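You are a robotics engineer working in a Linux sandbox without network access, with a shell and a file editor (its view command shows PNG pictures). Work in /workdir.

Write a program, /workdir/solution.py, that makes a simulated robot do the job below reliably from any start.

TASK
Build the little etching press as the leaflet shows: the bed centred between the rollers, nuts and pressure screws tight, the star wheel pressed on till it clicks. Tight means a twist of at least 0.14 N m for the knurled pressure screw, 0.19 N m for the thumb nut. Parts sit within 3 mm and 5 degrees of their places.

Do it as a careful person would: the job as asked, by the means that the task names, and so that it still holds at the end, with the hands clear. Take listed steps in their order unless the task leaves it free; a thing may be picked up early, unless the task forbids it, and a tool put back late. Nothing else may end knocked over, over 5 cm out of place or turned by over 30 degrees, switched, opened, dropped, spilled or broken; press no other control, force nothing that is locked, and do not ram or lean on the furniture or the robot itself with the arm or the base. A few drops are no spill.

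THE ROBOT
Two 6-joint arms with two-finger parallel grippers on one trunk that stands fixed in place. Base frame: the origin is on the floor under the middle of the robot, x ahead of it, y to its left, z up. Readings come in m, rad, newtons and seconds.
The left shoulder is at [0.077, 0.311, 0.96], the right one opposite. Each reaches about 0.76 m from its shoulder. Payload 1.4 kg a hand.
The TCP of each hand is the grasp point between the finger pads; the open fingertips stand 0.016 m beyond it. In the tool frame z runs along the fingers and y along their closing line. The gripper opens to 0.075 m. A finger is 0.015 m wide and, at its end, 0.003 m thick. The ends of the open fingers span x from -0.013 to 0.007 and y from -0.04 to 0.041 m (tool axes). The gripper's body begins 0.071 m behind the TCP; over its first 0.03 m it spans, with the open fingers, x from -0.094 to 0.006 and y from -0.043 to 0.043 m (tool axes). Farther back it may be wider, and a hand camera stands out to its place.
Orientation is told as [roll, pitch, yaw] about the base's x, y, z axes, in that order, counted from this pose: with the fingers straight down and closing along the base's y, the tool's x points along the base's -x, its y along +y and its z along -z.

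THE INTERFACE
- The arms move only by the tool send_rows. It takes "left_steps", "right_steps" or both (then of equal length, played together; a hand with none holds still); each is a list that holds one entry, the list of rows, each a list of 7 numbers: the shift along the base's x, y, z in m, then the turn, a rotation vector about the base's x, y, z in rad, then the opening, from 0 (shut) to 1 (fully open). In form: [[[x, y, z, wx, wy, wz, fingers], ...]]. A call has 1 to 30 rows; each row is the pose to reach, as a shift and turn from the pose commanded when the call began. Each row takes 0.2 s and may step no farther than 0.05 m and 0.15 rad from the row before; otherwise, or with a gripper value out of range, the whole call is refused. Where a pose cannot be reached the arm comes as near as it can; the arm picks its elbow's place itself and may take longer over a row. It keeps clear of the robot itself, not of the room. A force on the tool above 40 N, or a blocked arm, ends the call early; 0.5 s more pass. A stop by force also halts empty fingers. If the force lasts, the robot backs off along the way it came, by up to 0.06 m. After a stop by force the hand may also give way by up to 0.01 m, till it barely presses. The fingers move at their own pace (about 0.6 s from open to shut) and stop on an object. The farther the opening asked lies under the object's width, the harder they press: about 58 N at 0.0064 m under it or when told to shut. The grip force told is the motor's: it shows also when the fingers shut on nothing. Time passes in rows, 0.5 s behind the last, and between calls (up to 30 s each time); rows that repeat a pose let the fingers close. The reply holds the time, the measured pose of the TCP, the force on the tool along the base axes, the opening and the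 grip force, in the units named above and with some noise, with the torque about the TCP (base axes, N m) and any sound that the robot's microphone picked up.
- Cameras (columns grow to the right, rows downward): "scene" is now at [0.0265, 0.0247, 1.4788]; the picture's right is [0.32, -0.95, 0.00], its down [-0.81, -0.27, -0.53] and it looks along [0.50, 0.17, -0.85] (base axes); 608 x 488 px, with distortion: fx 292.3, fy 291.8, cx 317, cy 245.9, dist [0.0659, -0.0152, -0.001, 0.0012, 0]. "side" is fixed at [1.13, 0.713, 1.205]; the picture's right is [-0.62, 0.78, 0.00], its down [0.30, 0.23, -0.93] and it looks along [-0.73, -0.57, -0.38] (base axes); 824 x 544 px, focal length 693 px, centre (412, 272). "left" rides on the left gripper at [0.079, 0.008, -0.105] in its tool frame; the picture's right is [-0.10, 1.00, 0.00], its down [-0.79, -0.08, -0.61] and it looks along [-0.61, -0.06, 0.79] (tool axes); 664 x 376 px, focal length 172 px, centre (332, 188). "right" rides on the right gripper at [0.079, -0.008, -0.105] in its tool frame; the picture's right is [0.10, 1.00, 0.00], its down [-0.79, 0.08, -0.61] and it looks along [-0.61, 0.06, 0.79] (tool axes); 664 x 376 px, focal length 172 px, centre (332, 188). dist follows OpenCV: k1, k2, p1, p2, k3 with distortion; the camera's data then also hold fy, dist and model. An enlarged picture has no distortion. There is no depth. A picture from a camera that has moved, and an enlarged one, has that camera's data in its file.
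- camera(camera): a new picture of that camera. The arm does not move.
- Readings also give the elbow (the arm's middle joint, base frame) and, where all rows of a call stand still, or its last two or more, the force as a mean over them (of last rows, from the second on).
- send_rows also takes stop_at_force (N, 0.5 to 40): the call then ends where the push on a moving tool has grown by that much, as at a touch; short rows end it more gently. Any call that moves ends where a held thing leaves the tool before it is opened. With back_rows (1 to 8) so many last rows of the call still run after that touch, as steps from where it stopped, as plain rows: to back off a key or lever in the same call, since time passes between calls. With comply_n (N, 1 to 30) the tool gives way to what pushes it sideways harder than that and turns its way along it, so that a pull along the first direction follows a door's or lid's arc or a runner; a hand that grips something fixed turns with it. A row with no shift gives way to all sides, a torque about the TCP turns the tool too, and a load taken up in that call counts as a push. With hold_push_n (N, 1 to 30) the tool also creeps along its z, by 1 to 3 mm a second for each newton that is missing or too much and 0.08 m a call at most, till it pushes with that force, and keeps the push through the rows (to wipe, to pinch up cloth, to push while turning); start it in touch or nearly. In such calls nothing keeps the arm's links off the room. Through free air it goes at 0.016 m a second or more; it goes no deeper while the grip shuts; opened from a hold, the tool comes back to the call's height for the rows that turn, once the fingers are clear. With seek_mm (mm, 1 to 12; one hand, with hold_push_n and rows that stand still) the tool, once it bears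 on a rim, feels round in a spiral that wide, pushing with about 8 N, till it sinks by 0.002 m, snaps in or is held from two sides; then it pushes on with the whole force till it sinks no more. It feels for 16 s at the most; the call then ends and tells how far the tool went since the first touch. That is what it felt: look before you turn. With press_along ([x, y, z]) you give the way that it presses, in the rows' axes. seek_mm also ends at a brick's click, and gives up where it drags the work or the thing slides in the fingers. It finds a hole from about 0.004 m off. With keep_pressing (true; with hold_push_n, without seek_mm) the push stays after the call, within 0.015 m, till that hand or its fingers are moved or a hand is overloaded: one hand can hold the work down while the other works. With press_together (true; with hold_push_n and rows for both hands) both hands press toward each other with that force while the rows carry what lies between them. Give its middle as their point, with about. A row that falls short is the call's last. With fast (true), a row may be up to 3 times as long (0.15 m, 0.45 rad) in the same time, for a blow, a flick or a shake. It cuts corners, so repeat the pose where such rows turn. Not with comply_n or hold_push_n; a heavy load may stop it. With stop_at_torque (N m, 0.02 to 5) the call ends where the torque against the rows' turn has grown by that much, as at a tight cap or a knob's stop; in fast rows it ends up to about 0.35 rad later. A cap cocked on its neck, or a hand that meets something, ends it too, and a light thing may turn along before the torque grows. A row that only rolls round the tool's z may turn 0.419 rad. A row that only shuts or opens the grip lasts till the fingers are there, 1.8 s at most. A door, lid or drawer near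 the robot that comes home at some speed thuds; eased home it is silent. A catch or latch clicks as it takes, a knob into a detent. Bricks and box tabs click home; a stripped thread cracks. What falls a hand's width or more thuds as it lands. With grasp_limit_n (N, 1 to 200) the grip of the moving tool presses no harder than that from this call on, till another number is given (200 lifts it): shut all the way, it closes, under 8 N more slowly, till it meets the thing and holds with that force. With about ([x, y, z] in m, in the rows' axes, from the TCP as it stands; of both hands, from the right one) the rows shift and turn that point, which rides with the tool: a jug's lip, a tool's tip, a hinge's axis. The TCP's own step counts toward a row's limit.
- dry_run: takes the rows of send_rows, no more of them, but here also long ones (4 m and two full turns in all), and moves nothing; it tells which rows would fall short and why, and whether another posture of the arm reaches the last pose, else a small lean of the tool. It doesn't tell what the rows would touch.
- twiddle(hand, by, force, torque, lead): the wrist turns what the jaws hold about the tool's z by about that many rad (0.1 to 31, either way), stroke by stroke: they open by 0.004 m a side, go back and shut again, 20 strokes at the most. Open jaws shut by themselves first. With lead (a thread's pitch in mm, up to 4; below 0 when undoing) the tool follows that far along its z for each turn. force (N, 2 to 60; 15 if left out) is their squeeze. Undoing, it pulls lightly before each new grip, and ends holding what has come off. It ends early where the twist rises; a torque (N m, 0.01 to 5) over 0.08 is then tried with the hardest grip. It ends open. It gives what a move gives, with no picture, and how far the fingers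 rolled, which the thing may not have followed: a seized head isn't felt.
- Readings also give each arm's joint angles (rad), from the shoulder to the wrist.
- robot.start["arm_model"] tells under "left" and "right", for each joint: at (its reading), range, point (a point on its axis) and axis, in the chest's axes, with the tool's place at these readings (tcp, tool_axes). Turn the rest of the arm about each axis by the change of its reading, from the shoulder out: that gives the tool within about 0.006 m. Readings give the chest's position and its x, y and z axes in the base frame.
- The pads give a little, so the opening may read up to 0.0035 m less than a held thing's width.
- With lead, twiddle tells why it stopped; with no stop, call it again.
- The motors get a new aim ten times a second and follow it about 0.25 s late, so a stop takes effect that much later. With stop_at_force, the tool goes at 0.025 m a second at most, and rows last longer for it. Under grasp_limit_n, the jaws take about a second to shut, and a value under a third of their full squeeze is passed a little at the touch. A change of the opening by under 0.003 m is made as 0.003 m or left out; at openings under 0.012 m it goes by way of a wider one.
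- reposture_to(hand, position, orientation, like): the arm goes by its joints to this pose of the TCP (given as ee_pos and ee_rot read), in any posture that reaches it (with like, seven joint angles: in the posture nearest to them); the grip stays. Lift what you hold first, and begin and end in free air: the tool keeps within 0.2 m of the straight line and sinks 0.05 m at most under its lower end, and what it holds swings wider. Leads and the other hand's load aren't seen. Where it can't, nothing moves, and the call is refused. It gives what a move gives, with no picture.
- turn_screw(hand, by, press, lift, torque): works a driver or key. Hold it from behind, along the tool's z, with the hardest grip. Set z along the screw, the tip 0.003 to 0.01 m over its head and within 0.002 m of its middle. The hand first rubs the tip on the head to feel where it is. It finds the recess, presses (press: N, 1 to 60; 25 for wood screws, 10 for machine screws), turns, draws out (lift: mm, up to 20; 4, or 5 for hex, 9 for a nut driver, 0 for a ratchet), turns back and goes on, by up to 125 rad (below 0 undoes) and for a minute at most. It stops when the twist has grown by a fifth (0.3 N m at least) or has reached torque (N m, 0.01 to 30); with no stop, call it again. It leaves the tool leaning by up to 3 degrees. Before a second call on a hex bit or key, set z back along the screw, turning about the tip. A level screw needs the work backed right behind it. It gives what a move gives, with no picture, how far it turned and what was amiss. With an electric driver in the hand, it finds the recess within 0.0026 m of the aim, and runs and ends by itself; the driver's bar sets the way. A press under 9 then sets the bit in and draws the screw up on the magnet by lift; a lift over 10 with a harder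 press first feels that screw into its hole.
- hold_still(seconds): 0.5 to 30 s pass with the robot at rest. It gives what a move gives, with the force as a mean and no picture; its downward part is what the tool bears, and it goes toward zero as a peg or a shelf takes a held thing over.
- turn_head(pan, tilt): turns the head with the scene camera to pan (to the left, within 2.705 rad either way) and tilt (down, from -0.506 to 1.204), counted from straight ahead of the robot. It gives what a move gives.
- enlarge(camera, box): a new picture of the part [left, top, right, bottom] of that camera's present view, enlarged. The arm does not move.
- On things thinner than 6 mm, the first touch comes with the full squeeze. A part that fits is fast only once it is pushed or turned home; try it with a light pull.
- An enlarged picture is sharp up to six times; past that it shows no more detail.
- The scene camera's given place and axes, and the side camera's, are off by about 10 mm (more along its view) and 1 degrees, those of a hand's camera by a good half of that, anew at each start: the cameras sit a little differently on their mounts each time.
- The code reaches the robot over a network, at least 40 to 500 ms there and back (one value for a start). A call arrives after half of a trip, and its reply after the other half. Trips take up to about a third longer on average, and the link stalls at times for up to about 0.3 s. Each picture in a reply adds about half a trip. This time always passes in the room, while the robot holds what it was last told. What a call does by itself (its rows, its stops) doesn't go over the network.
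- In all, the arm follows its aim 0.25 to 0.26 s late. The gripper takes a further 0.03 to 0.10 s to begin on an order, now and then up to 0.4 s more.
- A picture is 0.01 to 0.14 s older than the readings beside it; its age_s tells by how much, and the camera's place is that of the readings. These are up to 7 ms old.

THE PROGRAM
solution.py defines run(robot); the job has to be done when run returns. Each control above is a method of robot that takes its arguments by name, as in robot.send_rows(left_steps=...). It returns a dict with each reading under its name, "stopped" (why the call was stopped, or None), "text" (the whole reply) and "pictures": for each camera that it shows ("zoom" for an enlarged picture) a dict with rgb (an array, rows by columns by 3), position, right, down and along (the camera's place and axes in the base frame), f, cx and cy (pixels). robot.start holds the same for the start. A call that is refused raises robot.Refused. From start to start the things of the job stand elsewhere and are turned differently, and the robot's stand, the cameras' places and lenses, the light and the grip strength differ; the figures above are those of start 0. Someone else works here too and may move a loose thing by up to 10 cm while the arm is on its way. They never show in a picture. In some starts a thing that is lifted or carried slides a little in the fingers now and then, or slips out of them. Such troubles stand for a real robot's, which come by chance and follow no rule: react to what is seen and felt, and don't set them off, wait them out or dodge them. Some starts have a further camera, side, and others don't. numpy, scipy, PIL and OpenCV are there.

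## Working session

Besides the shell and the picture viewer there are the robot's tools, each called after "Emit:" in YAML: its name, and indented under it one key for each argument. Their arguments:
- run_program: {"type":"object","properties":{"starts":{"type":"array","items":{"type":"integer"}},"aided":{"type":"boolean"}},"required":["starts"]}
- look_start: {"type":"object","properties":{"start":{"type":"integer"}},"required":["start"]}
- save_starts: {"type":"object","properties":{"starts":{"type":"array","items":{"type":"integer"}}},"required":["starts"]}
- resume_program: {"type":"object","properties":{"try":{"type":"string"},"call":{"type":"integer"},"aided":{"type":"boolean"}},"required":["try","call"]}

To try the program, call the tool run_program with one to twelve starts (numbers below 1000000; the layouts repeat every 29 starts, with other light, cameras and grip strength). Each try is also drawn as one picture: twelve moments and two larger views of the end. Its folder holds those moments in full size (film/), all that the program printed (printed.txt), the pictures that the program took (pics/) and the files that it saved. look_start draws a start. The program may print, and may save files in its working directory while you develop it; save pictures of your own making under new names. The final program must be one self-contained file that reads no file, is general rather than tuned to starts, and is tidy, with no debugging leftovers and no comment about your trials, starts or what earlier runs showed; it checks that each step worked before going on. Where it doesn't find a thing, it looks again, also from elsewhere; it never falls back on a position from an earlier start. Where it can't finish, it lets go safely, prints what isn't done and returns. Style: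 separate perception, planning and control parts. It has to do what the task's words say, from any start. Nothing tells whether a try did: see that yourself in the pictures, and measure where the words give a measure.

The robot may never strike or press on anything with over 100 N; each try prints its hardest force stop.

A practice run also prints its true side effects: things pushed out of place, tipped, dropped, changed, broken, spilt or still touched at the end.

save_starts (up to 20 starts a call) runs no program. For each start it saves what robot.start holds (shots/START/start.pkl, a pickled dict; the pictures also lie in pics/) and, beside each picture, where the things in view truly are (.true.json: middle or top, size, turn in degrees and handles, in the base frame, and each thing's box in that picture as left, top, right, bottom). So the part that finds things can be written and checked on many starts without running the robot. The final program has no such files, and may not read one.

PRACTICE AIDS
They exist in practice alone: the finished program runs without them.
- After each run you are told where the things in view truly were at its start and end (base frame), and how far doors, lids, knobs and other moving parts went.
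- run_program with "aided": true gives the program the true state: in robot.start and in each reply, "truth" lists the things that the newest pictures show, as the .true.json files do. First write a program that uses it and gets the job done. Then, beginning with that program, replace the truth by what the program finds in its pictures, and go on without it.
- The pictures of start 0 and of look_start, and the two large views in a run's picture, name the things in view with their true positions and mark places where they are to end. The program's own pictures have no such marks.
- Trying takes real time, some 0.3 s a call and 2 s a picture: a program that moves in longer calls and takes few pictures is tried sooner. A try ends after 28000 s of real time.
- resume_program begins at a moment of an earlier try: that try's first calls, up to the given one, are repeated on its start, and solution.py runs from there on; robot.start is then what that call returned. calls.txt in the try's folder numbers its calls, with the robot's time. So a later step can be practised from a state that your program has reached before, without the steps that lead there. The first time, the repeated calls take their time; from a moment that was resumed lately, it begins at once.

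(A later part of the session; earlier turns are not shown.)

```bash
cd /workdir; cat src/i_plans.py src/k_arm.py
```

```text
# ======================================================================================
# Planning: where to look from, how to hold a part and where to put it down
# ======================================================================================
def tool_axes(yaw, tilt, roll=0.0):
    return rot_z(yaw) @ rot_y(-tilt) @ rot_x(roll) @ FINGERS_DOWN


def parked(chain):
    """A posture beside the work, out of the other arm's way and out of the head's sight."""
    s = side_of(chain.hand)
    return chain.joints(pose(tool_axes(s * 55 * DEG, 15 * DEG), (0.22, s * 0.52, 1.03)))


def viewpoints(chain, mount, room, target, ranges, lowest):
    """All postures of a coarse grid from which the hand's camera has the target between the open fingers."""
    yaw, tilt, roll, away = (a.ravel() for a in np.meshgrid(np.arange(-80, 81, 16) * DEG, np.arange(0, 71, 10) * DEG,
                                                           np.arange(-30, 31, 15) * DEG, ranges))
    axes = tool_axes(chain.bearing(target) + yaw, tilt, roll)
    places = target - away[:, None] * (axes @ unit([-0.25, 0, 1])) - axes @ mount[:3, 3]
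    q = chain.joints(pose(axes, places))
    q = q[(chain.margin(q) > 0.15) & (places[:, 2] > lowest)]
    if not len(q):
        return q
    beside, under = room.clearance(chain, q, hand_balls(chain.hand, FULL_OPENING) + [0, 0, 0, 0.02])
    return q[(beside > 0.025) & (under > 0.03)]


def lookout(bench, chain, mount, target):
    """A posture from which the hand's camera has a steep and free view of a point on the table, or None."""
    q = viewpoints(chain, mount, bench.room(), target, (0.22, 0.28, 0.35), bench.table + 0.08)
    if not len(q):
        return None
    sights = (chain.tool(q) @ mount)[:, :3, 3] - target
    free = bench.room().gap(target + sights[:, None] * np.linspace(0.1, 0.8, 20)[:, None], 0.0)
    worth = sights[:, 2] / np.linalg.norm(sights, axis=1) + 15 * free
    return q[worth.argmax()] if free[worth.argmax()] > 0 else None


def varied(postures, start, count):
    """Some of the postures that differ most, in an order that makes for short ways from the start."""
    spans = np.linalg.norm(postures[:, None] - postures, axis=2)
    chosen = [int(spans.mean(1).argmin())]
    while len(chosen) < min(count, len(postures)):
        chosen.append(int(spans[chosen].min(0).argmax()))
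    tours = ([start] + [postures[k] for k in order] for order in itertools.permutations(chosen))
    return min(tours, key=lambda tour: np.abs(np.diff(tour, axis=0)).max(1).sum())[1:]


class Seat:
    """A part's place in the stand's frame, and the straight way there along the part's own z.

    way: how far out (mm) that way begins, where the part may first touch, and where the fit gets close.
    slack: the shifts (mm) and turns (degrees), in the stand's axes, that may stay when it sets out.
    fall: how far it may be left to slide down by itself where the hand can't follow."""

    def __init__(self, kind, at, way, slack, fall=0):
        self.kind, self.at, self.slack, self.out = kind, at, slack, at[:3, 2]
        self.upright = self.out[2] > 0.5
        self.hover, self.entry, self.throat, self.fall = np.r_[way, fall] / 1000


ROLLER_SLACK = (0.7, 0.6, 2), (0.8, 20, 0.6)
THREAD_SLACK = (0.4, 0.4, 1.5), (1.2, 1.2, 20)
BED_SEAT = Seat(BED, mm(0, 0, 89.7), (88, 60, 59), ((1, 0.5, 2), (1.5, 0.8, 0.35)))
LEFT_SCREW, RIGHT_SCREW = (Seat(SCREW, mm(0, y, 148.3), (27, 17.7, 17), THREAD_SLACK) for y in (59, -59))
LEAFLET = (
    [Seat(DRIVE_ROLLER, mm(0, 0, 71.7), (97, 86, 77), ROLLER_SLACK, fall=12)],
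    [BED_SEAT],
    [Seat(PRESSURE_ROLLER, mm(0, 0, 113.6), (55, 44, 35), ROLLER_SLACK)],
    [Seat(BLOCK, mm(0, y, 119.5), (40, 30.2, 24.5), ((0.6, 0.6, 2), (2, 2, 2))) for y in (59, -59)],
    [Seat(BRIDGE, mm(0, y, 150.3), (32, 19.7, 19), ((0.45, 0.45, 1.5), (2, 1, 0.5))) for y in (59, -59)],
    [Seat(NUT, mm(44, y, 161.8), (20, 9, 8), THREAD_SLACK) for y in (59, -59)],
    [Seat(NUT, mm(-44, y, 161.8), (20, 9, 8), THREAD_SLACK) for y in (59, -59)],
    [LEFT_SCREW],
    [RIGHT_SCREW],
    [Seat(WHEEL, mm(0, -70, 71.7) @ UPRIGHT, (32, 20.3, 19.5), ((0.5, 1.5, 0.5), (1.5, 20, 1.5)))])
PICK_HOVER, TURN_HOVER = 0.04, 0.022
PICK_SPARE, RELEASE_SPARE, TURN_SPARE = 0.016, 0.008, 0.012
FEASIBLE = 0.15
BRACE_POINT, FINGERTIP = np.array([0, 0.066, 0.048]), np.array([0.001, 0, 0.0145])


def alike_grasps(kind, grasps):
    """Tool poses in the part's frame: a row for each way to hold it, a column for each turn that is alike."""
    return kind.alike[None] @ grasps[:, None]


def resting_ease(room, chain, at, grasps, opening):
    """How easily a hand takes a part from a pose on the table, or leaves it there, by each of the grasps."""
    return room.ease(chain, moved(at, max(room.table - at[2, 3], 0) * EZ) @ grasps, opening, PICK_HOVER * EZ)


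def seating_ease(bench, chain, seat, grasps):
    out = bench.stand[:3, :3] @ seat.out
    return bench.room().ease(chain, moved(bench.stand @ seat.at, out * seat.fall) @ grasps,
                             seat.kind.width + RELEASE_SPARE, out * (seat.hover - seat.fall))


def seating_turn(bench, chain, seat, grip):
    """Of the turns in which a held part may sit the easiest; for a nut or a screw, with room to turn it on."""
    kind = seat.kind
    eases = seating_ease(bench, chain, seat, kind.alike @ inverse(grip))
    if kind in (NUT, SCREW):
        eases = eases * (1 + np.min([np.roll(eases, k) for k in range(1, 5)], 0))
    log('bring ease', float(eases.max()))
    return kind.alike[middling(eases)]


def merits(grasps):
    """Of two ways to hold a part, that near its middle and with the more upright fingers is the better."""
    off = np.linalg.norm(apply(grasps, PINCH[None])[:, 0, :2], axis=1)
    return 1 - 6 * (off - off.min()) - 0.3 * np.abs(np.arccos(-grasps[:, 2, 2]) - 15 * DEG)


def jointly(*eases):
    least = np.min(eases, 0)
    return (least > FEASIBLE) * (least + 0.2 * np.mean(eases, 0))


def middling(eases):
    """The index of the best of a ring of values; of equal ones, that with the best neighbours."""
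    around = sum(np.roll(eases, k) / (1 + abs(k)) for k in range(-4, 5))
    return int((eases + 0.02 * around).argmax())


class Transfer:
    """One hand takes a thing by a grasp, and brings it to a seat or else to a spot on the table."""

    def __init__(self, worth, hand, thing, grasp, seat=None, spot=None, makeshift=False):
        self.worth, self.hand, self.thing, self.grasp = worth, hand, thing, grasp
        self.seat, self.spot, self.makeshift = seat, spot, makeshift
        self.opening = MAKESHIFT_GRASPS[thing.kind][1] if makeshift else thing.kind.width + PICK_SPARE


def best_of(transfers):
    return max((t for t in transfers if t.worth > 0), key=lambda t: t.worth, default=None)


def direct_transfer(bench, chains, seats):
    """The easiest way to fill one of the seats without putting the part down between, or None."""
    kind, options = seats[0].kind, []
    grasps = alike_grasps(kind, kind.grasps)
    for hand, chain in chains.items():
        puts = [seating_ease(bench, chain, seat, grasps).max(1) for seat in seats]
        for thing in bench.loose(kind) if np.max(puts) > FEASIBLE else ():
            take = resting_ease(bench.room(), chain, thing.at, grasps, kind.width + PICK_SPARE)
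            for seat, put in zip(seats, puts):
                worth = jointly(take.max(1), put) * merits(kind.grasps)
                k = worth.argmax()
                options.append(Transfer(worth[k], hand, thing, grasps[k, middling(take[k])], seat))
    return best_of(options)


def regrasp(bench, chains, thing, at):
    """The easiest way to take hold of a fitted part that is at a pose, or None."""
    kind, options = thing.kind, []
    grasps = alike_grasps(kind, kind.grasps)
    for hand, chain in chains.items():
        take = resting_ease(bench.room([thing]), chain, at, grasps, kind.width + PICK_SPARE)
        worth = jointly(take.max(1)) * merits(kind.grasps)
        k = worth.argmax()
        options.append(Transfer(worth[k], hand, thing, grasps[k, middling(take[k])]))
    return best_of(options)


def free_spots(bench, thing, count=24):
    """Poses, well spread over the ground that the kit covers, in which the thing would lie clear of the rest."""
    kind, room = thing.kind, bench.room([thing])
    grid = np.array([(x, y, bench.table) for x in np.arange(0.2, 0.66, 0.02) for y in np.arange(-0.4, 0.6, 0.02)])
    grid = grid[bench.covers(grid) & (room.gap(grid[:, None], min(kind.radius, 0.035)) > 0.025)]
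    chosen = [int(np.linalg.norm(grid - [0.36, bench.stand[1, 3], bench.table], axis=1).argmin())] if len(grid) else []
    while 0 < len(chosen) < min(count, len(grid)):
        chosen.append(int(np.linalg.norm(grid[:, None] - grid[chosen], axis=2).min(1).argmax()))
    balls, height = solid_balls(kind.solids), -kind.bounds[:, 2].min()
    yaws = np.arange(0, max(YAW_GUESSES[kind]) + 1, 30) * DEG
    spots = [flat_pose(x, y, z + height, yaw) for x, y, z in grid[chosen] for yaw in yaws]
    return [spot for spot in spots if room.gap(apply(spot, balls[:, :3]), balls[:, 3]) > 0.015]


def aside_spot(bench, chain, thing, grasp, width):
    """The spot at which a hand most easily leaves what it holds; for want of a better, where that came from."""
    spots, room = [thing.at] + (free_spots(bench, thing) if thing.kind is not SCREW else []), bench.room()
    eases = [resting_ease(room, chain, spot, thing.kind.alike @ grasp, width + RELEASE_SPARE).max() for spot in spots]
    return spots[int(np.argmax(eases))]


def best_few(worths, count=10):
    order = np.argsort(-worths)
    good = order[worths[order] > 0]
    return good[::max(1, len(good) // count)] if len(good) > 3 * count else good[:count]


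def staging_transfer(bench, chains, seats):
    """A way to move a part to where some hand can take it for one of the seats, or None."""
    kind, options = seats[0].kind, []
    proper, finals = alike_grasps(kind, kind.grasps), {}
    for hand, chain in chains.items():
        put = np.max([seating_ease(bench, chain, seat, proper).max(1) for seat in seats], 0)
        rows = best_few(jointly(put) * merits(kind.grasps))
        if len(rows):
            finals[hand] = proper[rows], put[rows], merits(kind.grasps)[rows]
    ways = [(False, kind.grasps, kind.width + PICK_SPARE)]
    if kind in MAKESHIFT_GRASPS:
        ways.append((True, *MAKESHIFT_GRASPS[kind]))
    for (makeshift, singles, opening), thing, hand in itertools.product(ways, bench.loose(kind), HANDS):
        if makeshift and best_of(options) and best_of(options).worth > 0.5:
            break
        room, grasps = bench.room([thing]), alike_grasps(kind, singles)
        take = resting_ease(room, chains[hand], thing.at, grasps, opening)
        rows = best_few(jointly(take.max(1)) * merits(singles))
        for spot in free_spots(bench, thing) if len(rows) else ():
            later = max((jointly(resting_ease(room, chains[h], spot, g, kind.width + PICK_SPARE).max(1), put) * merit).max()
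                        for h, (g, put, merit) in finals.items()) if finals else 0
            if later > 0:
                leave = resting_ease(room, chains[hand], spot, grasps[rows], opening).max(1)
                worth = jointly(take[rows].max(1), leave) * merits(singles)[rows] * later
                worth *= (1 - 0.3 * norm(spot[:3, 3] - thing.at[:3, 3])) * (0.6 if makeshift else 1)
                k = rows[worth.argmax()]
                options.append(Transfer(worth.max(), hand, thing, grasps[k, middling(take[k])], None, spot, makeshift))
    return best_of(options)


def relay_transfer(bench, chains, seats):
    """For the left screw, which only the left hand can reach: the right hand stands it in the right bridge."""
    return direct_transfer(bench, chains, [RIGHT_SCREW]) if seats == [LEFT_SCREW] else None


def heading(tool):
    """The direction, seen from above, in which the fingers of a leaning hand point."""
    return math.atan2(-tool[0, 1], tool[1, 1])


class Stroke:
    """The swing of a hand about an upright thread: a grasp, and the headings from which and to which it goes."""
    STEP = 5 * DEG

    def __init__(self, bench, chain, thing, at, drop, grasps):
        self.hand, self.worth = chain.hand, 0.0
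        yaws = chain.bearing(at[:3, 3]) + np.arange(-22, 23) * self.STEP
        tools = pose(rot_z(yaws), at[:3, 3] - drop * EZ)[None] @ grasps[:, None]
        eases = bench.room([thing]).ease(chain, tools, thing.kind.width + TURN_SPARE, drop * EZ, 0.0025)
        hovers = chain.margin(chain.joints(moved(tools, (drop + TURN_HOVER) * EZ))) > 0.1
        for grasp, ease, hover in zip(grasps, eases, hovers):
            for least in (0.8, 0.65, 0.5, 0.35, 0.2):
                edges = np.flatnonzero(np.diff(np.r_[0, ease > least, 0]))
                for first, after in edges.reshape(-1, 2):
                    worth = (after - 1 - first) * self.STEP * least * hover[(first + after - 1) // 2]
                    if worth > self.worth:
                        self.worth, self.grasp, self.begin, self.end = worth, grasp, yaws[after - 1], yaws[first]

    def tools(self, at, yaws, deeper=0.0):
        return pose(rot_z(yaws), at[:3, 3]) @ shift(deeper) @ self.grasp


def swing(begin, end, step):
    """Angles from begin to end, no more than step apart, easing in and out."""
    count = int(abs(end - begin) / step) + 2
    speeds = np.minimum(np.minimum(np.arange(1, count + 1), np.arange(count, 0, -1)) / 2, 1)
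    return begin + (end - begin) * np.cumsum(speeds) / speeds.sum()


def brace(bench, chain):
    """The tool pose in which the shut fingers best bear against the stand's side, across from the wheel."""
    yaw, tilt, spin = (a.ravel() * DEG for a in np.meshgrid(np.arange(-90, 1, 10), np.arange(20, 81, 10),
                                                            np.arange(-90, 91, 30)))
    axes = tool_axes(yaw, tilt) @ rot_z(spin)
    out = bench.stand[:3, 1]
    tools = bench.stand @ pose(axes, BRACE_POINT - axes @ FINGERTIP)
    worth = bench.room().ease(chain, moved(tools, 0.009 * out), 0.0, 0.03 * out) * (0.2 - tools[:, :3, 2] @ out)
    return tools[worth.argmax()] if worth.max() > 0.03 else None
# ======================================================================================
# Control: one soft arm with friction in its joints
# ======================================================================================
FULL_OPENING = 0.075
STIFFNESS = np.array([80.0, 80.0, 80.0, 10.0, 10.0, 10.0])
FRICTION_LAG = np.array([0.006, 0.004, 0.006, 0.007, 0.01, 0.008])
LAG_BY_LEVER, SAG_BY_LEVER = np.array([0, 0.047, 0.022, 0.055, 0.08, 0]), np.array([0, 0.014, 0.013, 0.06, 0.1, 0])
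HAND_CENTRE = np.array([-0.044, 0, -0.1])
DRAG = np.array([0, 0, 0, 0.13, 0.13, 0.13])
ROW_TIME = 0.2
SHOULDER_JOINT = np.eye(6)[1]
SCATTER = np.array([0.0025, 0.004, 0.0045, 0.0035, 0.0025, 0.002])
JOINT_SETS = [np.array(chosen) for chosen in itertools.product((False, True), repeat=6)][1:]


class Arm:
    """Follows postures. Each aim leads its posture by the joint's friction, by what the load bends it, and
    by the time (DRAG) that the wrist's joints trail the others."""

    def __init__(self, robot, hand, calibration):
        self.robot, self.hand, self.calibration = robot, hand, calibration
        self.bias, self.lead = np.zeros(6), np.zeros(6)
        self.load, self.held, self.grip = (np.zeros(3), 0.0), None, None
        self._read(robot.start)
        self.command, self.opening = read_pose(robot.start, hand), self.width

    def _read(self, reply):
        self.reply, self.q = reply, joint_angles(self.hand, read_pose(reply, self.hand))
        self.width, self.heard = reply[self.hand + "_gripper_width"], str(reply.get("heard", ""))
        self.force, self.moment = (np.array(reply[self.hand + key]) for key in ("_contact_force", "_moment"))

    @property
    def chain(self):
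        return self.calibration.chain(self.hand)

    @property
    def tool(self):
        return self.chain.tool(self.q)

    def _play(self, poses, openings, **options):
        """Sends commanded poses as rows; tells whether all of them ran."""
        rows, last = [], self.command
        for m, opening in zip(poses, openings):
            distance, angle = apart(last, m)
            count = int(max(distance / 0.049, angle / 0.147) / (3 if options.get("fast") else 1)) + 1
            rows += [(step, opening) for step in between(last, m, np.arange(1, count + 1) / count)]
            last = m
        for first in range(0, len(rows), 30):
            batch, origin = rows[first:first + 30], self.command
            steps = [np.r_[m[:3, 3] - origin[:3, 3], rotvec(m[:3, :3] @ origin[:3, :3].T),
                           np.clip(opening / FULL_OPENING, 0, 1)].tolist() for m, opening in batch]
            self._read(self.robot.send_rows(**{self.hand + "_steps": [steps]}, **options))
            self.command, self.opening = batch[-1]
            if self.reply["stopped"]:
                self._anchor()
                return False
        return True

    def _anchor(self):
        """A stop leaves the commanded pose unknown, so the pose that the arm is in is commanded anew."""
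        self.command, heard = read_pose(self.reply, self.hand), self.heard
        place, turn, joints = (self.reply[self.hand + key] for key in ("_ee_pos", "_ee_rot", "_joint angles"))
        with contextlib.suppress(self.robot.Refused):
            self._read(self.robot.reposture_to(hand=self.hand, position=place, orientation=turn, like=joints))
        self.heard += heard

    def bend(self, q, point, force, moment=(0, 0, 0)):
        """How far the aims must lead for the tool to exert this force at a point of its own, and this moment."""
        return self.chain.jacobian(q, point).T @ np.r_[force, moment] / STIFFNESS

    def follow(self, postures, opening=None, lead=0.0, free=True, hold=1, **options):
        """Goes through the postures, one a row. lead is added to the aims; free means that nothing is touched."""
        postures = np.array(list(postures) + [postures[-1]] * hold)
        ways, way, anchor = [], np.zeros(6), self.q
        for q in postures:
            going = np.abs(q - anchor) > 0.0012
            way, anchor = np.where(going, np.sign(q - anchor), way), np.where(going, q, anchor)
            ways.append(way)
        point, weight = self.load
        levers = np.array([self.chain.jacobian(q, HAND_CENTRE)[2] for q in postures])
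        sag = SAG_BY_LEVER * levers + np.array([self.bend(q, point, weight * EZ) for q in postures])
        lag = (FRICTION_LAG + LAG_BY_LEVER * np.abs(levers)) * np.array(ways)
        lead = np.concatenate([lead, np.repeat(lead[-1:], hold, 0)]) if np.ndim(lead) == 2 else lead
        speeds = np.zeros_like(postures)
        speeds[:-1] = (postures[1:] - np.r_[[self.q], postures[:-2]][:len(postures) - 1]) / (2 * ROW_TIME)
        aims = np.clip(postures + self.bias + lag + DRAG * speeds + sag + lead,
                       JOINT_LOW - [0, 0, 0.06, 0, 0, 0], JOINT_HIGH)
        opening, self.lead = self.opening if opening is None else opening, np.broadcast_to(lead, aims.shape)[-1]
        ran = self._play(tool_pose(self.hand, aims), np.broadcast_to(opening, len(aims)), **options)
        if ran and free:
            trust = 0.35 if len(postures) < 9 else 0.15
            self.bias += trust * np.clip(postures[-1] - self.q, -0.012, 0.012) * np.abs(way)
        return ran

    def glide(self, path, pace=0.04, **options):
        """Goes along a path at up to pace metres a row, easing in and out."""
        path = np.array(path)
        run = path_lengths(self.chain, path)
        count = int(run[-1] / pace) + 3
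        speeds = np.minimum(np.minimum(np.arange(1, count + 1) / 2, np.arange(count, 0, -1) / 4), 1)
        while speeds.sum() * pace < run[-1]:
            speeds = np.insert(speeds, np.argmax(speeds), 1)
        return self.follow(resampled(path, run, run[-1] * np.cumsum(speeds) / speeds.sum()), **options)

    def straight(self, goal, pace=0.015, **options):
        path = self.chain.joints(between(self.tool, goal, np.linspace(0, 1, 9)))
        return self.glide(np.clip(path, JOINT_LOW, JOINT_HIGH), pace, **options)

    def press(self, goal, point, force, rows=3, **options):
        """Goes the short way to a tool pose and bears on what is there with a force at a point of the tool."""
        shares = np.arange(1, rows + 1)[:, None] / rows
        q = self.chain.joints(goal)
        lead = self.lead + shares * (self.bend(q, point, force) - self.lead)
        return self.follow(self.q + shares * (q - self.q), lead=lead, free=False, **options)

    def dipped(self, tool, point, drop):
        """The tool pose after the shoulder alone has let a point of the tool sink: the steadiest way down."""
        q = self.chain.joints(tool)
        return self.chain.tool(q - SHOULDER_JOINT * drop / self.chain.jacobian(q, point)[2, 1])

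    def nudge(self, goal, point, slack):
        """One correction toward a tool pose by those joints that help more than their scatter harms.

        slack tells how much each of the point's shifts and the tool's turns matters; false if none helps."""
        now = self.tool
        error = slack @ np.r_[apply(goal, point) - apply(now, point), rotvec(goal[:3, :3] @ now[:3, :3].T)]
        slopes = slack @ self.chain.jacobian(self.q, point)
        best = max(error @ error, 1.0) * 0.9, None
        for chosen in JOINT_SETS:
            some, step = slopes[:, chosen], np.zeros(6)
            step[chosen] = np.linalg.solve(some.T @ some + np.eye(chosen.sum()) / 0.05 ** 2, some.T @ error)
            cost = ((error - slopes @ step) ** 2).sum() + 0.5 * ((some * SCATTER[chosen]) ** 2).sum()
            if cost < best[0] and np.abs(step[chosen]).min() > 0.0013:
                best = cost, step
        if error @ error < 1 or best[1] is None:
            return False
        self.follow([self.q + 0.6 * best[1], self.q + best[1]])
        return True

    def settle(self, goal, point, slack, tries=5):
        for _ in range(tries):
            if not self.nudge(goal, point, slack):
                break

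    def set_fingers(self, opening, **options):
        """Moves the fingers while the joints rest."""
        rows = int(abs(opening - self.width) / 0.02) + 2
        return self.follow([self.q] * rows, opening, free=False, hold=0, **options)


def slackness(shifts, turns_, axes=np.eye(3)):
    """Weights for nudge from the errors (mm, degrees) that may stay along and about the axes."""
    sizes = np.r_[np.array(shifts) / 1000, np.array(turns_) * DEG]
    return np.kron(np.eye(2), axes[:3, :3].T) / sizes[:, None]
```

```bash
cd /workdir; cat src/l_worker.py src/o_job.py
```

```text
# ======================================================================================
# Control: taking parts and seating them
# ======================================================================================
class Mishap(Exception):
    """A move that did not work out."""


ENTRY_GAP, SUNK, HARDEST_GRIP = 0.0035, 0.0035, 200
LEANS = (0, -0.6, 0.6, -1, 1)
SEATED_PLAY = variances([0.002] * 3, [0.02] * 3)
PICK_SLACK = slackness((1, 1, 1), (2, 2, 2))
WEIGHTS = {DRIVE_ROLLER: 2.6, PRESSURE_ROLLER: 2.6, BED: 1.5}


class Worker:
    """The robot's two arms and its eyes at the bench."""

    def __init__(self, robot):
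        self.calibration = Calibration(robot.start)
        self.bench = Bench(self.calibration)
        self.eyes = Eyes(robot, self.calibration, self.bench)
        self.arms = {hand: Arm(robot, hand, self.calibration) for hand in HANDS}

    @property
    def chains(self):
        return {hand: arm.chain for hand, arm in self.arms.items()}

    def move(self, arm, goal, opening=None, spare=0.0):
        """Goes to a posture, over the things on the table."""
        balls = hand_balls(arm.hand, max(arm.width, opening or 0))
        if arm.held:
            balls = np.concatenate([balls, solid_balls(placed_solids(arm.held.kind, arm.grip))])
        path = self.bench.room().route(arm.chain, arm.q, goal, balls + [0, 0, 0, spare])
        if not arm.glide(path, opening=opening):
            raise Mishap(f"the {arm.hand} arm was stopped on its way")

    def park(self, arm):
        if np.abs(arm.q - parked(arm.chain)).max() > 0.15:
            self.move(arm, parked(arm.chain))

    def park_both(self):
        for arm in self.arms.values():
            self.park(arm)

    def travel(self, arm, goal, opening=None, spare=0.0):
        """Moves one arm to the work once the other is out of the way."""
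        for other in self.arms.values():
            if other is not arm:
                self.park(other)
        self.move(arm, goal, opening, spare)

    def prepare(self):
        """Finds the stand, learns the errors of arms and cameras from views of it, and finds the parts."""
        bench, eyes = self.bench, self.eyes
        for arm in self.arms.values():
            arm.glide(densified(arm.chain, [arm.q, parked(arm.chain)], 0.01))
        eyes.turn_head(0.1, 1.0)
        if not eyes.find_stand():
            raise Mishap("the stand is not in sight")
        for arm in self.arms.values():
            views = viewpoints(arm.chain, self.calibration.mount(arm.hand), bench.room(),
                               apply(bench.stand, STAND.middle), (0.27, 0.33), bench.table + 0.21)
            for q, opening in zip(varied(views, arm.q, 6), (0.075, 0.055, 0.035, 0.02, 0.045, 0.075)):
                self.travel(arm, q, opening, 0.015)
                eyes.track_fingers(arm)
                eyes.track_stand(eyes.shot_of(arm, STAND, bench.stand, 0.02))
            self.park(arm)
        self.calibration.pin_stand()
        self.look_round()

    def look_round(self):
        """With the arms out of sight, brings the bench up to date from the head."""
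        eyes = self.eyes
        self.park_both()
        if eyes.follow_stand(None) is None and not eyes.find_stand_again():
            raise Mishap("the stand is not in sight")
        shots = eyes.overview()
        eyes.drop_moved(shots)
        eyes.add_missing(None, shots)
        eyes.add_carriers()
        self.bench.note_ground()

    def search(self):
        """Looks with the hands' cameras for the parts that are lacking, first behind the stand."""
        bench = self.bench
        targets = [apply(bench.stand, point) for point in ((0.17, 0, 0), (0.1, 0.14, 0), (0.1, -0.14, 0))]
        targets += [(x, y, bench.table) for x, y in ((0.55, -0.3), (0.55, 0.35), (0.33, -0.1), (0.33, 0.2))]
        for target, arm in itertools.product(np.array(targets), self.arms.values()):
            if not bench.lacking():
                break
            q = lookout(bench, arm.chain, self.calibration.mount(arm.hand), target)
            if q is not None and not arm.held:
                self.travel(arm, q, FULL_OPENING, 0.01)
                shot = self.eyes.shot(arm, target + np.array(list(itertools.product((-0.12, 0.12), (-0.12, 0.12), [0]))))
                self.eyes.add_missing(arm, [shot])

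    def recover(self):
        """After a mishap: lets go of what is not truly held, draws the hands away and looks again."""
        for arm in self.arms.values():
            if arm.held and not self.eyes.in_hand(arm, self.eyes.shot_of(arm, arm.held.kind, arm.tool @ arm.grip)):
                self.bench.things.remove(arm.held)
                arm.held, arm.load = None, (np.zeros(3), 0.0)
            if arm.tool[2, 3] < self.bench.table + 0.25:
                arm.set_fingers(0.0 if arm.held else max(arm.width + RELEASE_SPARE, 0.03))
                arm.straight(arm.chain.tool(raised(arm.chain, arm.q, arm.tool[2, 3] + 0.03)), 0.01, free=False)
        self.look_round()

    def take(self, transfer):
        """Picks up a loose part; returns the arm that holds it."""
        arm, thing, grasp, kind = self.arms[transfer.hand], transfer.thing, transfer.grasp, transfer.thing.kind
        self.travel(arm, arm.chain.joints(moved(thing.at @ grasp, PICK_HOVER * EZ)), transfer.opening)
        for height, look in ((0.022, self.eyes.relocate), (0.0, self.eyes.confirm), (0.0, self.eyes.confirm)):
            if not look(arm, thing):
                self.bench.things.remove(thing)
                raise Mishap(f"the {kind.name} is not where it was")
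            goal = moved(thing.at @ grasp, height * EZ)
            if apart(goal, arm.tool)[0] > 0.004:
                arm.straight(goal, 0.01)
            arm.settle(goal, PINCH, PICK_SLACK, 4 if height == 0 else 0)
            log('take',height,(pose_twist(inverse(goal)@arm.tool)*1000).round(1),arm.force)
        arm.set_fingers(0.0, grasp_limit_n=HARDEST_GRIP)
        log('width',arm.width,arm.force)
        least, most = (0.008, 0.04) if transfer.makeshift else (kind.width - 0.005, kind.width + 0.003)
        if not least < arm.width < most:
            raise Mishap(f"the fingers missed the {kind.name}")
        arm.held, arm.grip, thing.carried = thing, inverse(arm.tool) @ thing.at, True
        arm.load = apply(arm.grip, kind.middle), WEIGHTS.get(kind, 0.0)
        goal = moved(arm.tool, PICK_HOVER * EZ)
        arm.straight(goal, 0.01)
        log('lifted',(pose_twist(inverse(goal)@arm.tool)*1000).round(1),arm.force,arm.moment,(arm.q-arm.chain.joints(goal))*1000)
        if not self.eyes.in_hand(arm, self.eyes.shot_of(arm, kind, arm.tool @ arm.grip)) and not transfer.makeshift:
            raise Mishap(f"the {kind.name} is not in the hand")
        return arm

    def set_down(self, arm, spot):
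        """Leaves the held part at a spot on the table."""
        kind = arm.held.kind
        grasps = kind.alike @ inverse(arm.grip)
        goal = spot @ grasps[middling(resting_ease(self.bench.room(), arm.chain, spot, grasps, arm.width + RELEASE_SPARE))]
        self.travel(arm, arm.chain.joints(moved(goal, PICK_HOVER * EZ)))
        arm.straight(moved(goal, 0.006 * EZ), 0.01)
        arm.straight(moved(goal, -0.004 * EZ), 0.004, free=False)
        log('down',(pose_twist(inverse(goal)@arm.tool)*1000).round(1),arm.force)
        thing = self.release(arm, PICK_HOVER * EZ)
        thing.at = spot
        if not self.eyes.relocate(arm, thing):
            self.bench.things.remove(thing)
            raise Mishap(f"the {kind.name} did not stay where it was put")

    def seen_stand(self, arm):
        stand = self.eyes.follow_stand(arm)
        if stand is None:
            raise Mishap("the stand is not where it was")
        return stand

    def sight(self, arm, seat, stand):
        """From one close picture the grip anew, and the stand's pose as it bears on the seat."""
        kind = seat.kind
        reach = np.maximum(np.abs(kind.bounds) * 1.3, 0.026) * np.sign(kind.bounds - kind.middle) * [1, 1, 0]
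        around = apply(moved(stand @ seat.at, stand[:3, :3] @ seat.out * (seat.entry - 0.026)), reach)
        shot = self.eyes.shot(arm, np.concatenate([around, apply(arm.tool @ arm.grip, kind.bounds)]))
        if not self.eyes.in_hand(arm, shot):
            raise Mishap(f"the {kind.name} is not in the hand")
        shot.near[1] = kind.mesh.without_edges().at(inverse(self.calibration.mount(arm.hand)) @ arm.grip)
        seen = self.eyes.stand_nearby(shot, stand)
        if seen is None:
            return self.seen_stand(arm)
        return self.eyes.studs(shot, seen) if kind is NUT else seen

    def line_up(self, arm, seat, turn, stand, aside=np.zeros(3)):
        """Brings the held part to just before the seat's entry; returns the stand's pose as seen from there."""
        for _ in range(5):
            stand = self.sight(arm, seat, stand)
            out, point = stand[:3, :3] @ seat.out, arm.grip[:3, 3]
            throat = moved(stand @ seat.at @ turn @ inverse(arm.grip), seat.throat * out + aside)
            before_it = seat.entry + ENTRY_GAP - seat.throat
            goal = arm.dipped(throat, point, -before_it) if seat.upright else moved(throat, before_it * out)
            log('line',rel(arm,seat,turn,stand,seat.entry+ENTRY_GAP))
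            before = arm.tool
            if apart(goal, arm.tool)[0] > 0.004:
                arm.straight(goal, 0.006)
            arm.settle(goal, point, slackness(*seat.slack, stand))
            log('  ->',rel(arm,seat,turn,stand,seat.entry+ENTRY_GAP))
            if norm(apply(before, point) - apply(arm.tool, point)) < 0.0025:
                break
        return stand

    def height(self, arm, seat, stand):
        """How far the held part is from its seat, along the way there."""
        return apply(inverse(stand @ seat.at), (arm.tool @ arm.grip)[:3, 3])[2]

    def asides(self, arm):
        """Shifts of the aim for one try after another: mostly along the camera's view, where it sees worst."""
        view = (arm.tool @ self.calibration.mount(arm.hand))[:3, 2]
        deep = unit(view * [1, 1, 0])
        return [(deep * far + np.cross(EZ, deep) * wide) / 1000 for far, wide in
                ((0, 0), (0, 0), (0, 0), (-0.9, 0), (0.9, 0), (0, 0.7), (0, -0.7), (-1.8, 0), (1.8, 0))]

    def bring(self, arm, seat):
        """Carries the held part to the seat's hover; returns the turn that it will sit in."""
        stand, turn = self.bench.stand, seating_turn(self.bench, arm.chain, seat, arm.grip)
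        goal = moved(stand @ seat.at @ turn @ inverse(arm.grip), stand[:3, :3] @ seat.out * seat.hover)
        self.travel(arm, arm.chain.joints(goal))
        return turn

    def coax(self, arm, seat, stand, height):
        """Bears on the held part, straight down and to either side; tells whether it sank below a height."""
        for lean in LEANS:
            if self.height(arm, seat, stand) > height:
                push = 3 * (lean * stand[:3, 0] - EZ)
                arm.press(moved(arm.tool, 0.0006 * push), arm.grip[:3, 3], push)
                log('coax', lean, self.height(arm, seat, stand) * 1000, arm.force)
        return self.height(arm, seat, stand) <= height

    def lower(self, arm, seat, turn, stand):
        """Lowers the held part in stages; tells whether it got as far as the hand can take it."""
        home, point = stand @ seat.at @ turn @ inverse(arm.grip), arm.grip[:3, 3]
        heights = np.arange(0, seat.fall + 0.004, 0.002)
        gaps_, _ = self.bench.room().clearance(arm.chain, arm.chain.joints(moved(home, heights[:, None] * EZ)),
                                               hand_balls(arm.hand, arm.width + RELEASE_SPARE))
        last = max(heights[gaps_ < 0.001] + 0.002, default=0) if seat.fall else 0
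        drop = self.height(arm, seat, stand) - seat.throat + SUNK + 0.002
        arm.press(arm.dipped(arm.tool, point, drop), point, np.zeros(3), 4)
        log('dip',rel(arm,seat,turn,stand),arm.force)
        if not self.coax(arm, seat, stand, seat.throat - SUNK):
            return False
        for height in list(np.arange(seat.throat - 0.014, last + 0.008, -0.03)) + [last + 0.003]:
            arm.straight(moved(home, height * EZ), 0.005, free=False, stop_at_force=10)
            log('lower',height,rel(arm,seat,turn,stand),arm.force)
            if not self.coax(arm, seat, stand, min(height + 0.008, seat.throat - SUNK - 0.004)):
                return False
        if seat.kind is BED:
            arm.settle(arm.dipped(home, point, -0.003), point, slackness(*seat.slack, stand), 3)
            arm.press(arm.dipped(arm.tool, point, self.height(arm, seat, stand) + 0.001), point, np.zeros(3))
            log('bed',rel(arm,seat,turn,stand),arm.force)
        for force in (0, 2, 4):
            if self.height(arm, seat, stand) > last + 0.001:
                arm.press(moved(home, last * EZ), point, -force * EZ)
                log('press',force,rel(arm,seat,turn,stand),arm.force)
        x, y, z = apply(inverse(stand @ seat.at), apply(arm.tool, point))
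        return z < max(last, seat.fall) + 0.006 and math.hypot(x, y) < 0.007 and arm.width > seat.kind.width - 0.005

    def draw_back(self, arm, seat, stand):
        """Takes the held part out of the seat again, to a little before its entry."""
        out = stand[:3, :3] @ seat.out
        arm.straight(moved(arm.tool, (seat.entry + 0.007 - self.height(arm, seat, stand)) * out), 0.008, free=False)

    def release(self, arm, way):
        """Opens the fingers a little and draws the hand back by a shift."""
        thing, arm.held, arm.load = arm.held, None, (np.zeros(3), 0.0)
        thing.at, thing.carried = arm.tool @ arm.grip, False
        arm.follow([arm.q], free=False, hold=0)
        arm.set_fingers(arm.width + RELEASE_SPARE + 0.001)
        arm.straight(moved(arm.tool, way), 0.012)
        return thing

    def set_in(self, arm, seat):
        """Lowers the held part into a seat where it rests by its weight."""
        turn = self.bring(arm, seat)
        stand = self.seen_stand(arm)
        for aside in self.asides(arm)[1:]:
            stand = self.line_up(arm, seat, turn, stand, aside)
            if self.lower(arm, seat, turn, stand):
                break
            self.draw_back(arm, seat, stand)
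        else:
            raise Mishap(f"the {seat.kind.name} does not go in")
        thing = self.release(arm, seat.hover * EZ)
        thing.at, thing.fitted = seat.at, True
        self.true_up(arm, thing, seat)

    def survey(self, arm, thing, seat):
        """Where a camera sees a fitted part and its seat; one that doesn't show counts as where it was felt."""
        home = self.seen_stand(arm) @ seat.at
        shot = self.eyes.shot_of(arm, thing.kind, home)
        screen = shot.screen(self.bench, thing.kind, home, [thing])
        at = self.eyes.closely(shot, thing.kind.mesh, home, SEATED_PLAY, screen, 0.012)
        log('seated', None if at is None else (pose_twist(inverse(home) @ at) * 1000).round(1))
        return home if at is None else pose(home[:3, :3], at[:3, 3]), home

    def true_up(self, arm, thing, seat):
        """While a part is seen to be off its seat, takes hold of it again and moves it there."""
        limits = [0.0016 if thing.kind is BED else 0.0035, 0.0035, 0.003]
        for _ in range(5):
            at, home = self.survey(arm, thing, seat)
            if (np.abs(apply(inverse(home), at[:3, 3])) < limits).all():
                return
            transfer = regrasp(self.bench, self.chains, thing, at)
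            if transfer is None:
                break
            arm = self.arms[transfer.hand]
            self.travel(arm, arm.chain.joints(moved(at @ transfer.grasp, PICK_HOVER * EZ)), transfer.opening)
            at, home = self.survey(arm, thing, seat)
            arm.straight(at @ transfer.grasp, 0.01)
            arm.settle(at @ transfer.grasp, PINCH, PICK_SLACK)
            arm.set_fingers(0.0, grasp_limit_n=HARDEST_GRIP)
            for force in (0, 1, 2, 4, 6):
                at, home = self.survey(arm, thing, seat)
                way = home[:3, :3] @ (apply(inverse(home), at[:3, 3]) * ([-1, 0, 0] if thing.kind is BED else -1))
                if norm(way) < 0.5 * limits[0]:
                    break
                arm.press(moved(arm.tool, way), PINCH, force * unit(way))
            arm.follow([arm.q], free=False, hold=0)
            arm.set_fingers(transfer.opening)
            arm.straight(moved(arm.tool, PICK_HOVER * EZ), 0.012)
        raise Mishap(f"the {thing.kind.name} does not sit true")
# ======================================================================================
# The job: the leaflet, step by step
# ======================================================================================
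TRIES_A_STEP = 8


class Builder:
    """Fills the leaflet's seats in their order, and looks again after whatever goes amiss."""

    def __init__(self, robot):
        self.worker = Worker(robot)
        self.bench = self.worker.bench
        self.done = []

    def holder(self):
        return next((arm for arm in self.worker.arms.values() if arm.held), None)

    def put_aside(self, arm):
        spot = aside_spot(self.bench, arm.chain, arm.held, inverse(arm.grip), arm.width)
        self.worker.set_down(arm, spot)

    def fetch(self, seats):
        """Takes a part for one of the seats in hand, moving it first if need be; returns the arm and the seat."""
        worker, bench, kind = self.worker, self.bench, seats[0].kind
        arm = self.holder()
        if arm:
            eases = [seating_ease(bench, arm.chain, seat, kind.alike @ inverse(arm.grip)).max() for seat in seats]
            if arm.held.kind is kind and max(eases) > FEASIBLE:
                return arm, seats[int(np.argmax(eases))]
            self.put_aside(arm)
        if kind in bench.lacking():
            worker.search()
        if not bench.loose(kind):
            raise Mishap(f"no {kind.name} is in sight")
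        for _ in range(3):
            plans = (direct_transfer, relay_transfer if kind is SCREW else staging_transfer)
            transfer = next(filter(None, (plan(bench, worker.chains, seats) for plan in plans)), None)
            if transfer is None:
                break
            log('TRANSFER', kind.name, transfer.hand, transfer.worth, 'makeshift' * transfer.makeshift, None if transfer.spot is None else transfer.spot[:2, 3], 'tilt', math.acos(-transfer.grasp[2, 2]) / DEG)
            arm = worker.take(transfer)
            if transfer.seat in seats:
                return arm, transfer.seat
            if transfer.seat:
                put_on_thread(worker, arm, transfer.seat, for_good=False)
            else:
                worker.set_down(arm, transfer.spot)
        raise Mishap(f"no hand can bring a {kind.name} to its place")

    def advance(self, seats):
        """Fills one of the seats, or finishes the one that was begun."""
        worker, kind = self.worker, seats[0].kind
        seat = next((seat for seat in seats if self.bench.occupant(seat)), None)
        if seat is None:
            arm, seat = self.fetch(seats)
            fit = put_on_thread if kind in THREADS else press_wheel_on if kind is WHEEL else Worker.set_in
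            fit(worker, arm, seat)
        elif kind not in THREADS:
            worker.true_up(None, self.bench.occupant(seat), seat)
        if kind in THREADS:
            Turner(worker, self.bench.occupant(seat), seat).work()
        self.done.append(seat)
        log('DONE', kind.name, seat.at[:2, 3] * 1000)

    def centre_bed(self):
        self.worker.park_both()
        self.worker.true_up(None, self.bench.occupant(BED_SEAT), BED_SEAT)

    def persist(self, action):
        """Does something, and again after a new look at the bench if it goes amiss."""
        for tried in range(TRIES_A_STEP):
            try:
                if tried:
                    self.worker.recover()
                return action()
            except Mishap as mishap:
                log('MISHAP', mishap)
                log(snapshot(self, 'mishap'))
                print(f"trouble: {mishap}")
        raise Mishap("too many tries")

    def open_seats(self, seats):
        return [seat for seat in seats if seat not in self.done]

    def build(self):
        if not self.bench.things:
            self.worker.prepare()
            log(compare(self.bench))
        for seats in LEAFLET:
            if LEFT_SCREW in self.open_seats(seats):
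                self.persist(self.centre_bed)
            while self.open_seats(seats):
                log(snapshot(self, str(len(self.done))))
                self.persist(lambda: self.advance(self.open_seats(seats)))
        self.persist(self.centre_bed)

    def withdraw(self):
        """Leaves the hands empty and clear of the work."""
        if self.holder():
            self.put_aside(self.holder())
        self.worker.park_both()


def run(robot):
    builder = Builder(robot)
    for action in (builder.build, builder.withdraw):
        try:
            action()
        except Mishap as mishap:
            print(f"stopped: {mishap}")
    left = [seat.kind.name for seats in LEAFLET for seat in builder.open_seats(seats)]
    print("not done: " + ", ".join(left) if left else "the press is built")
```

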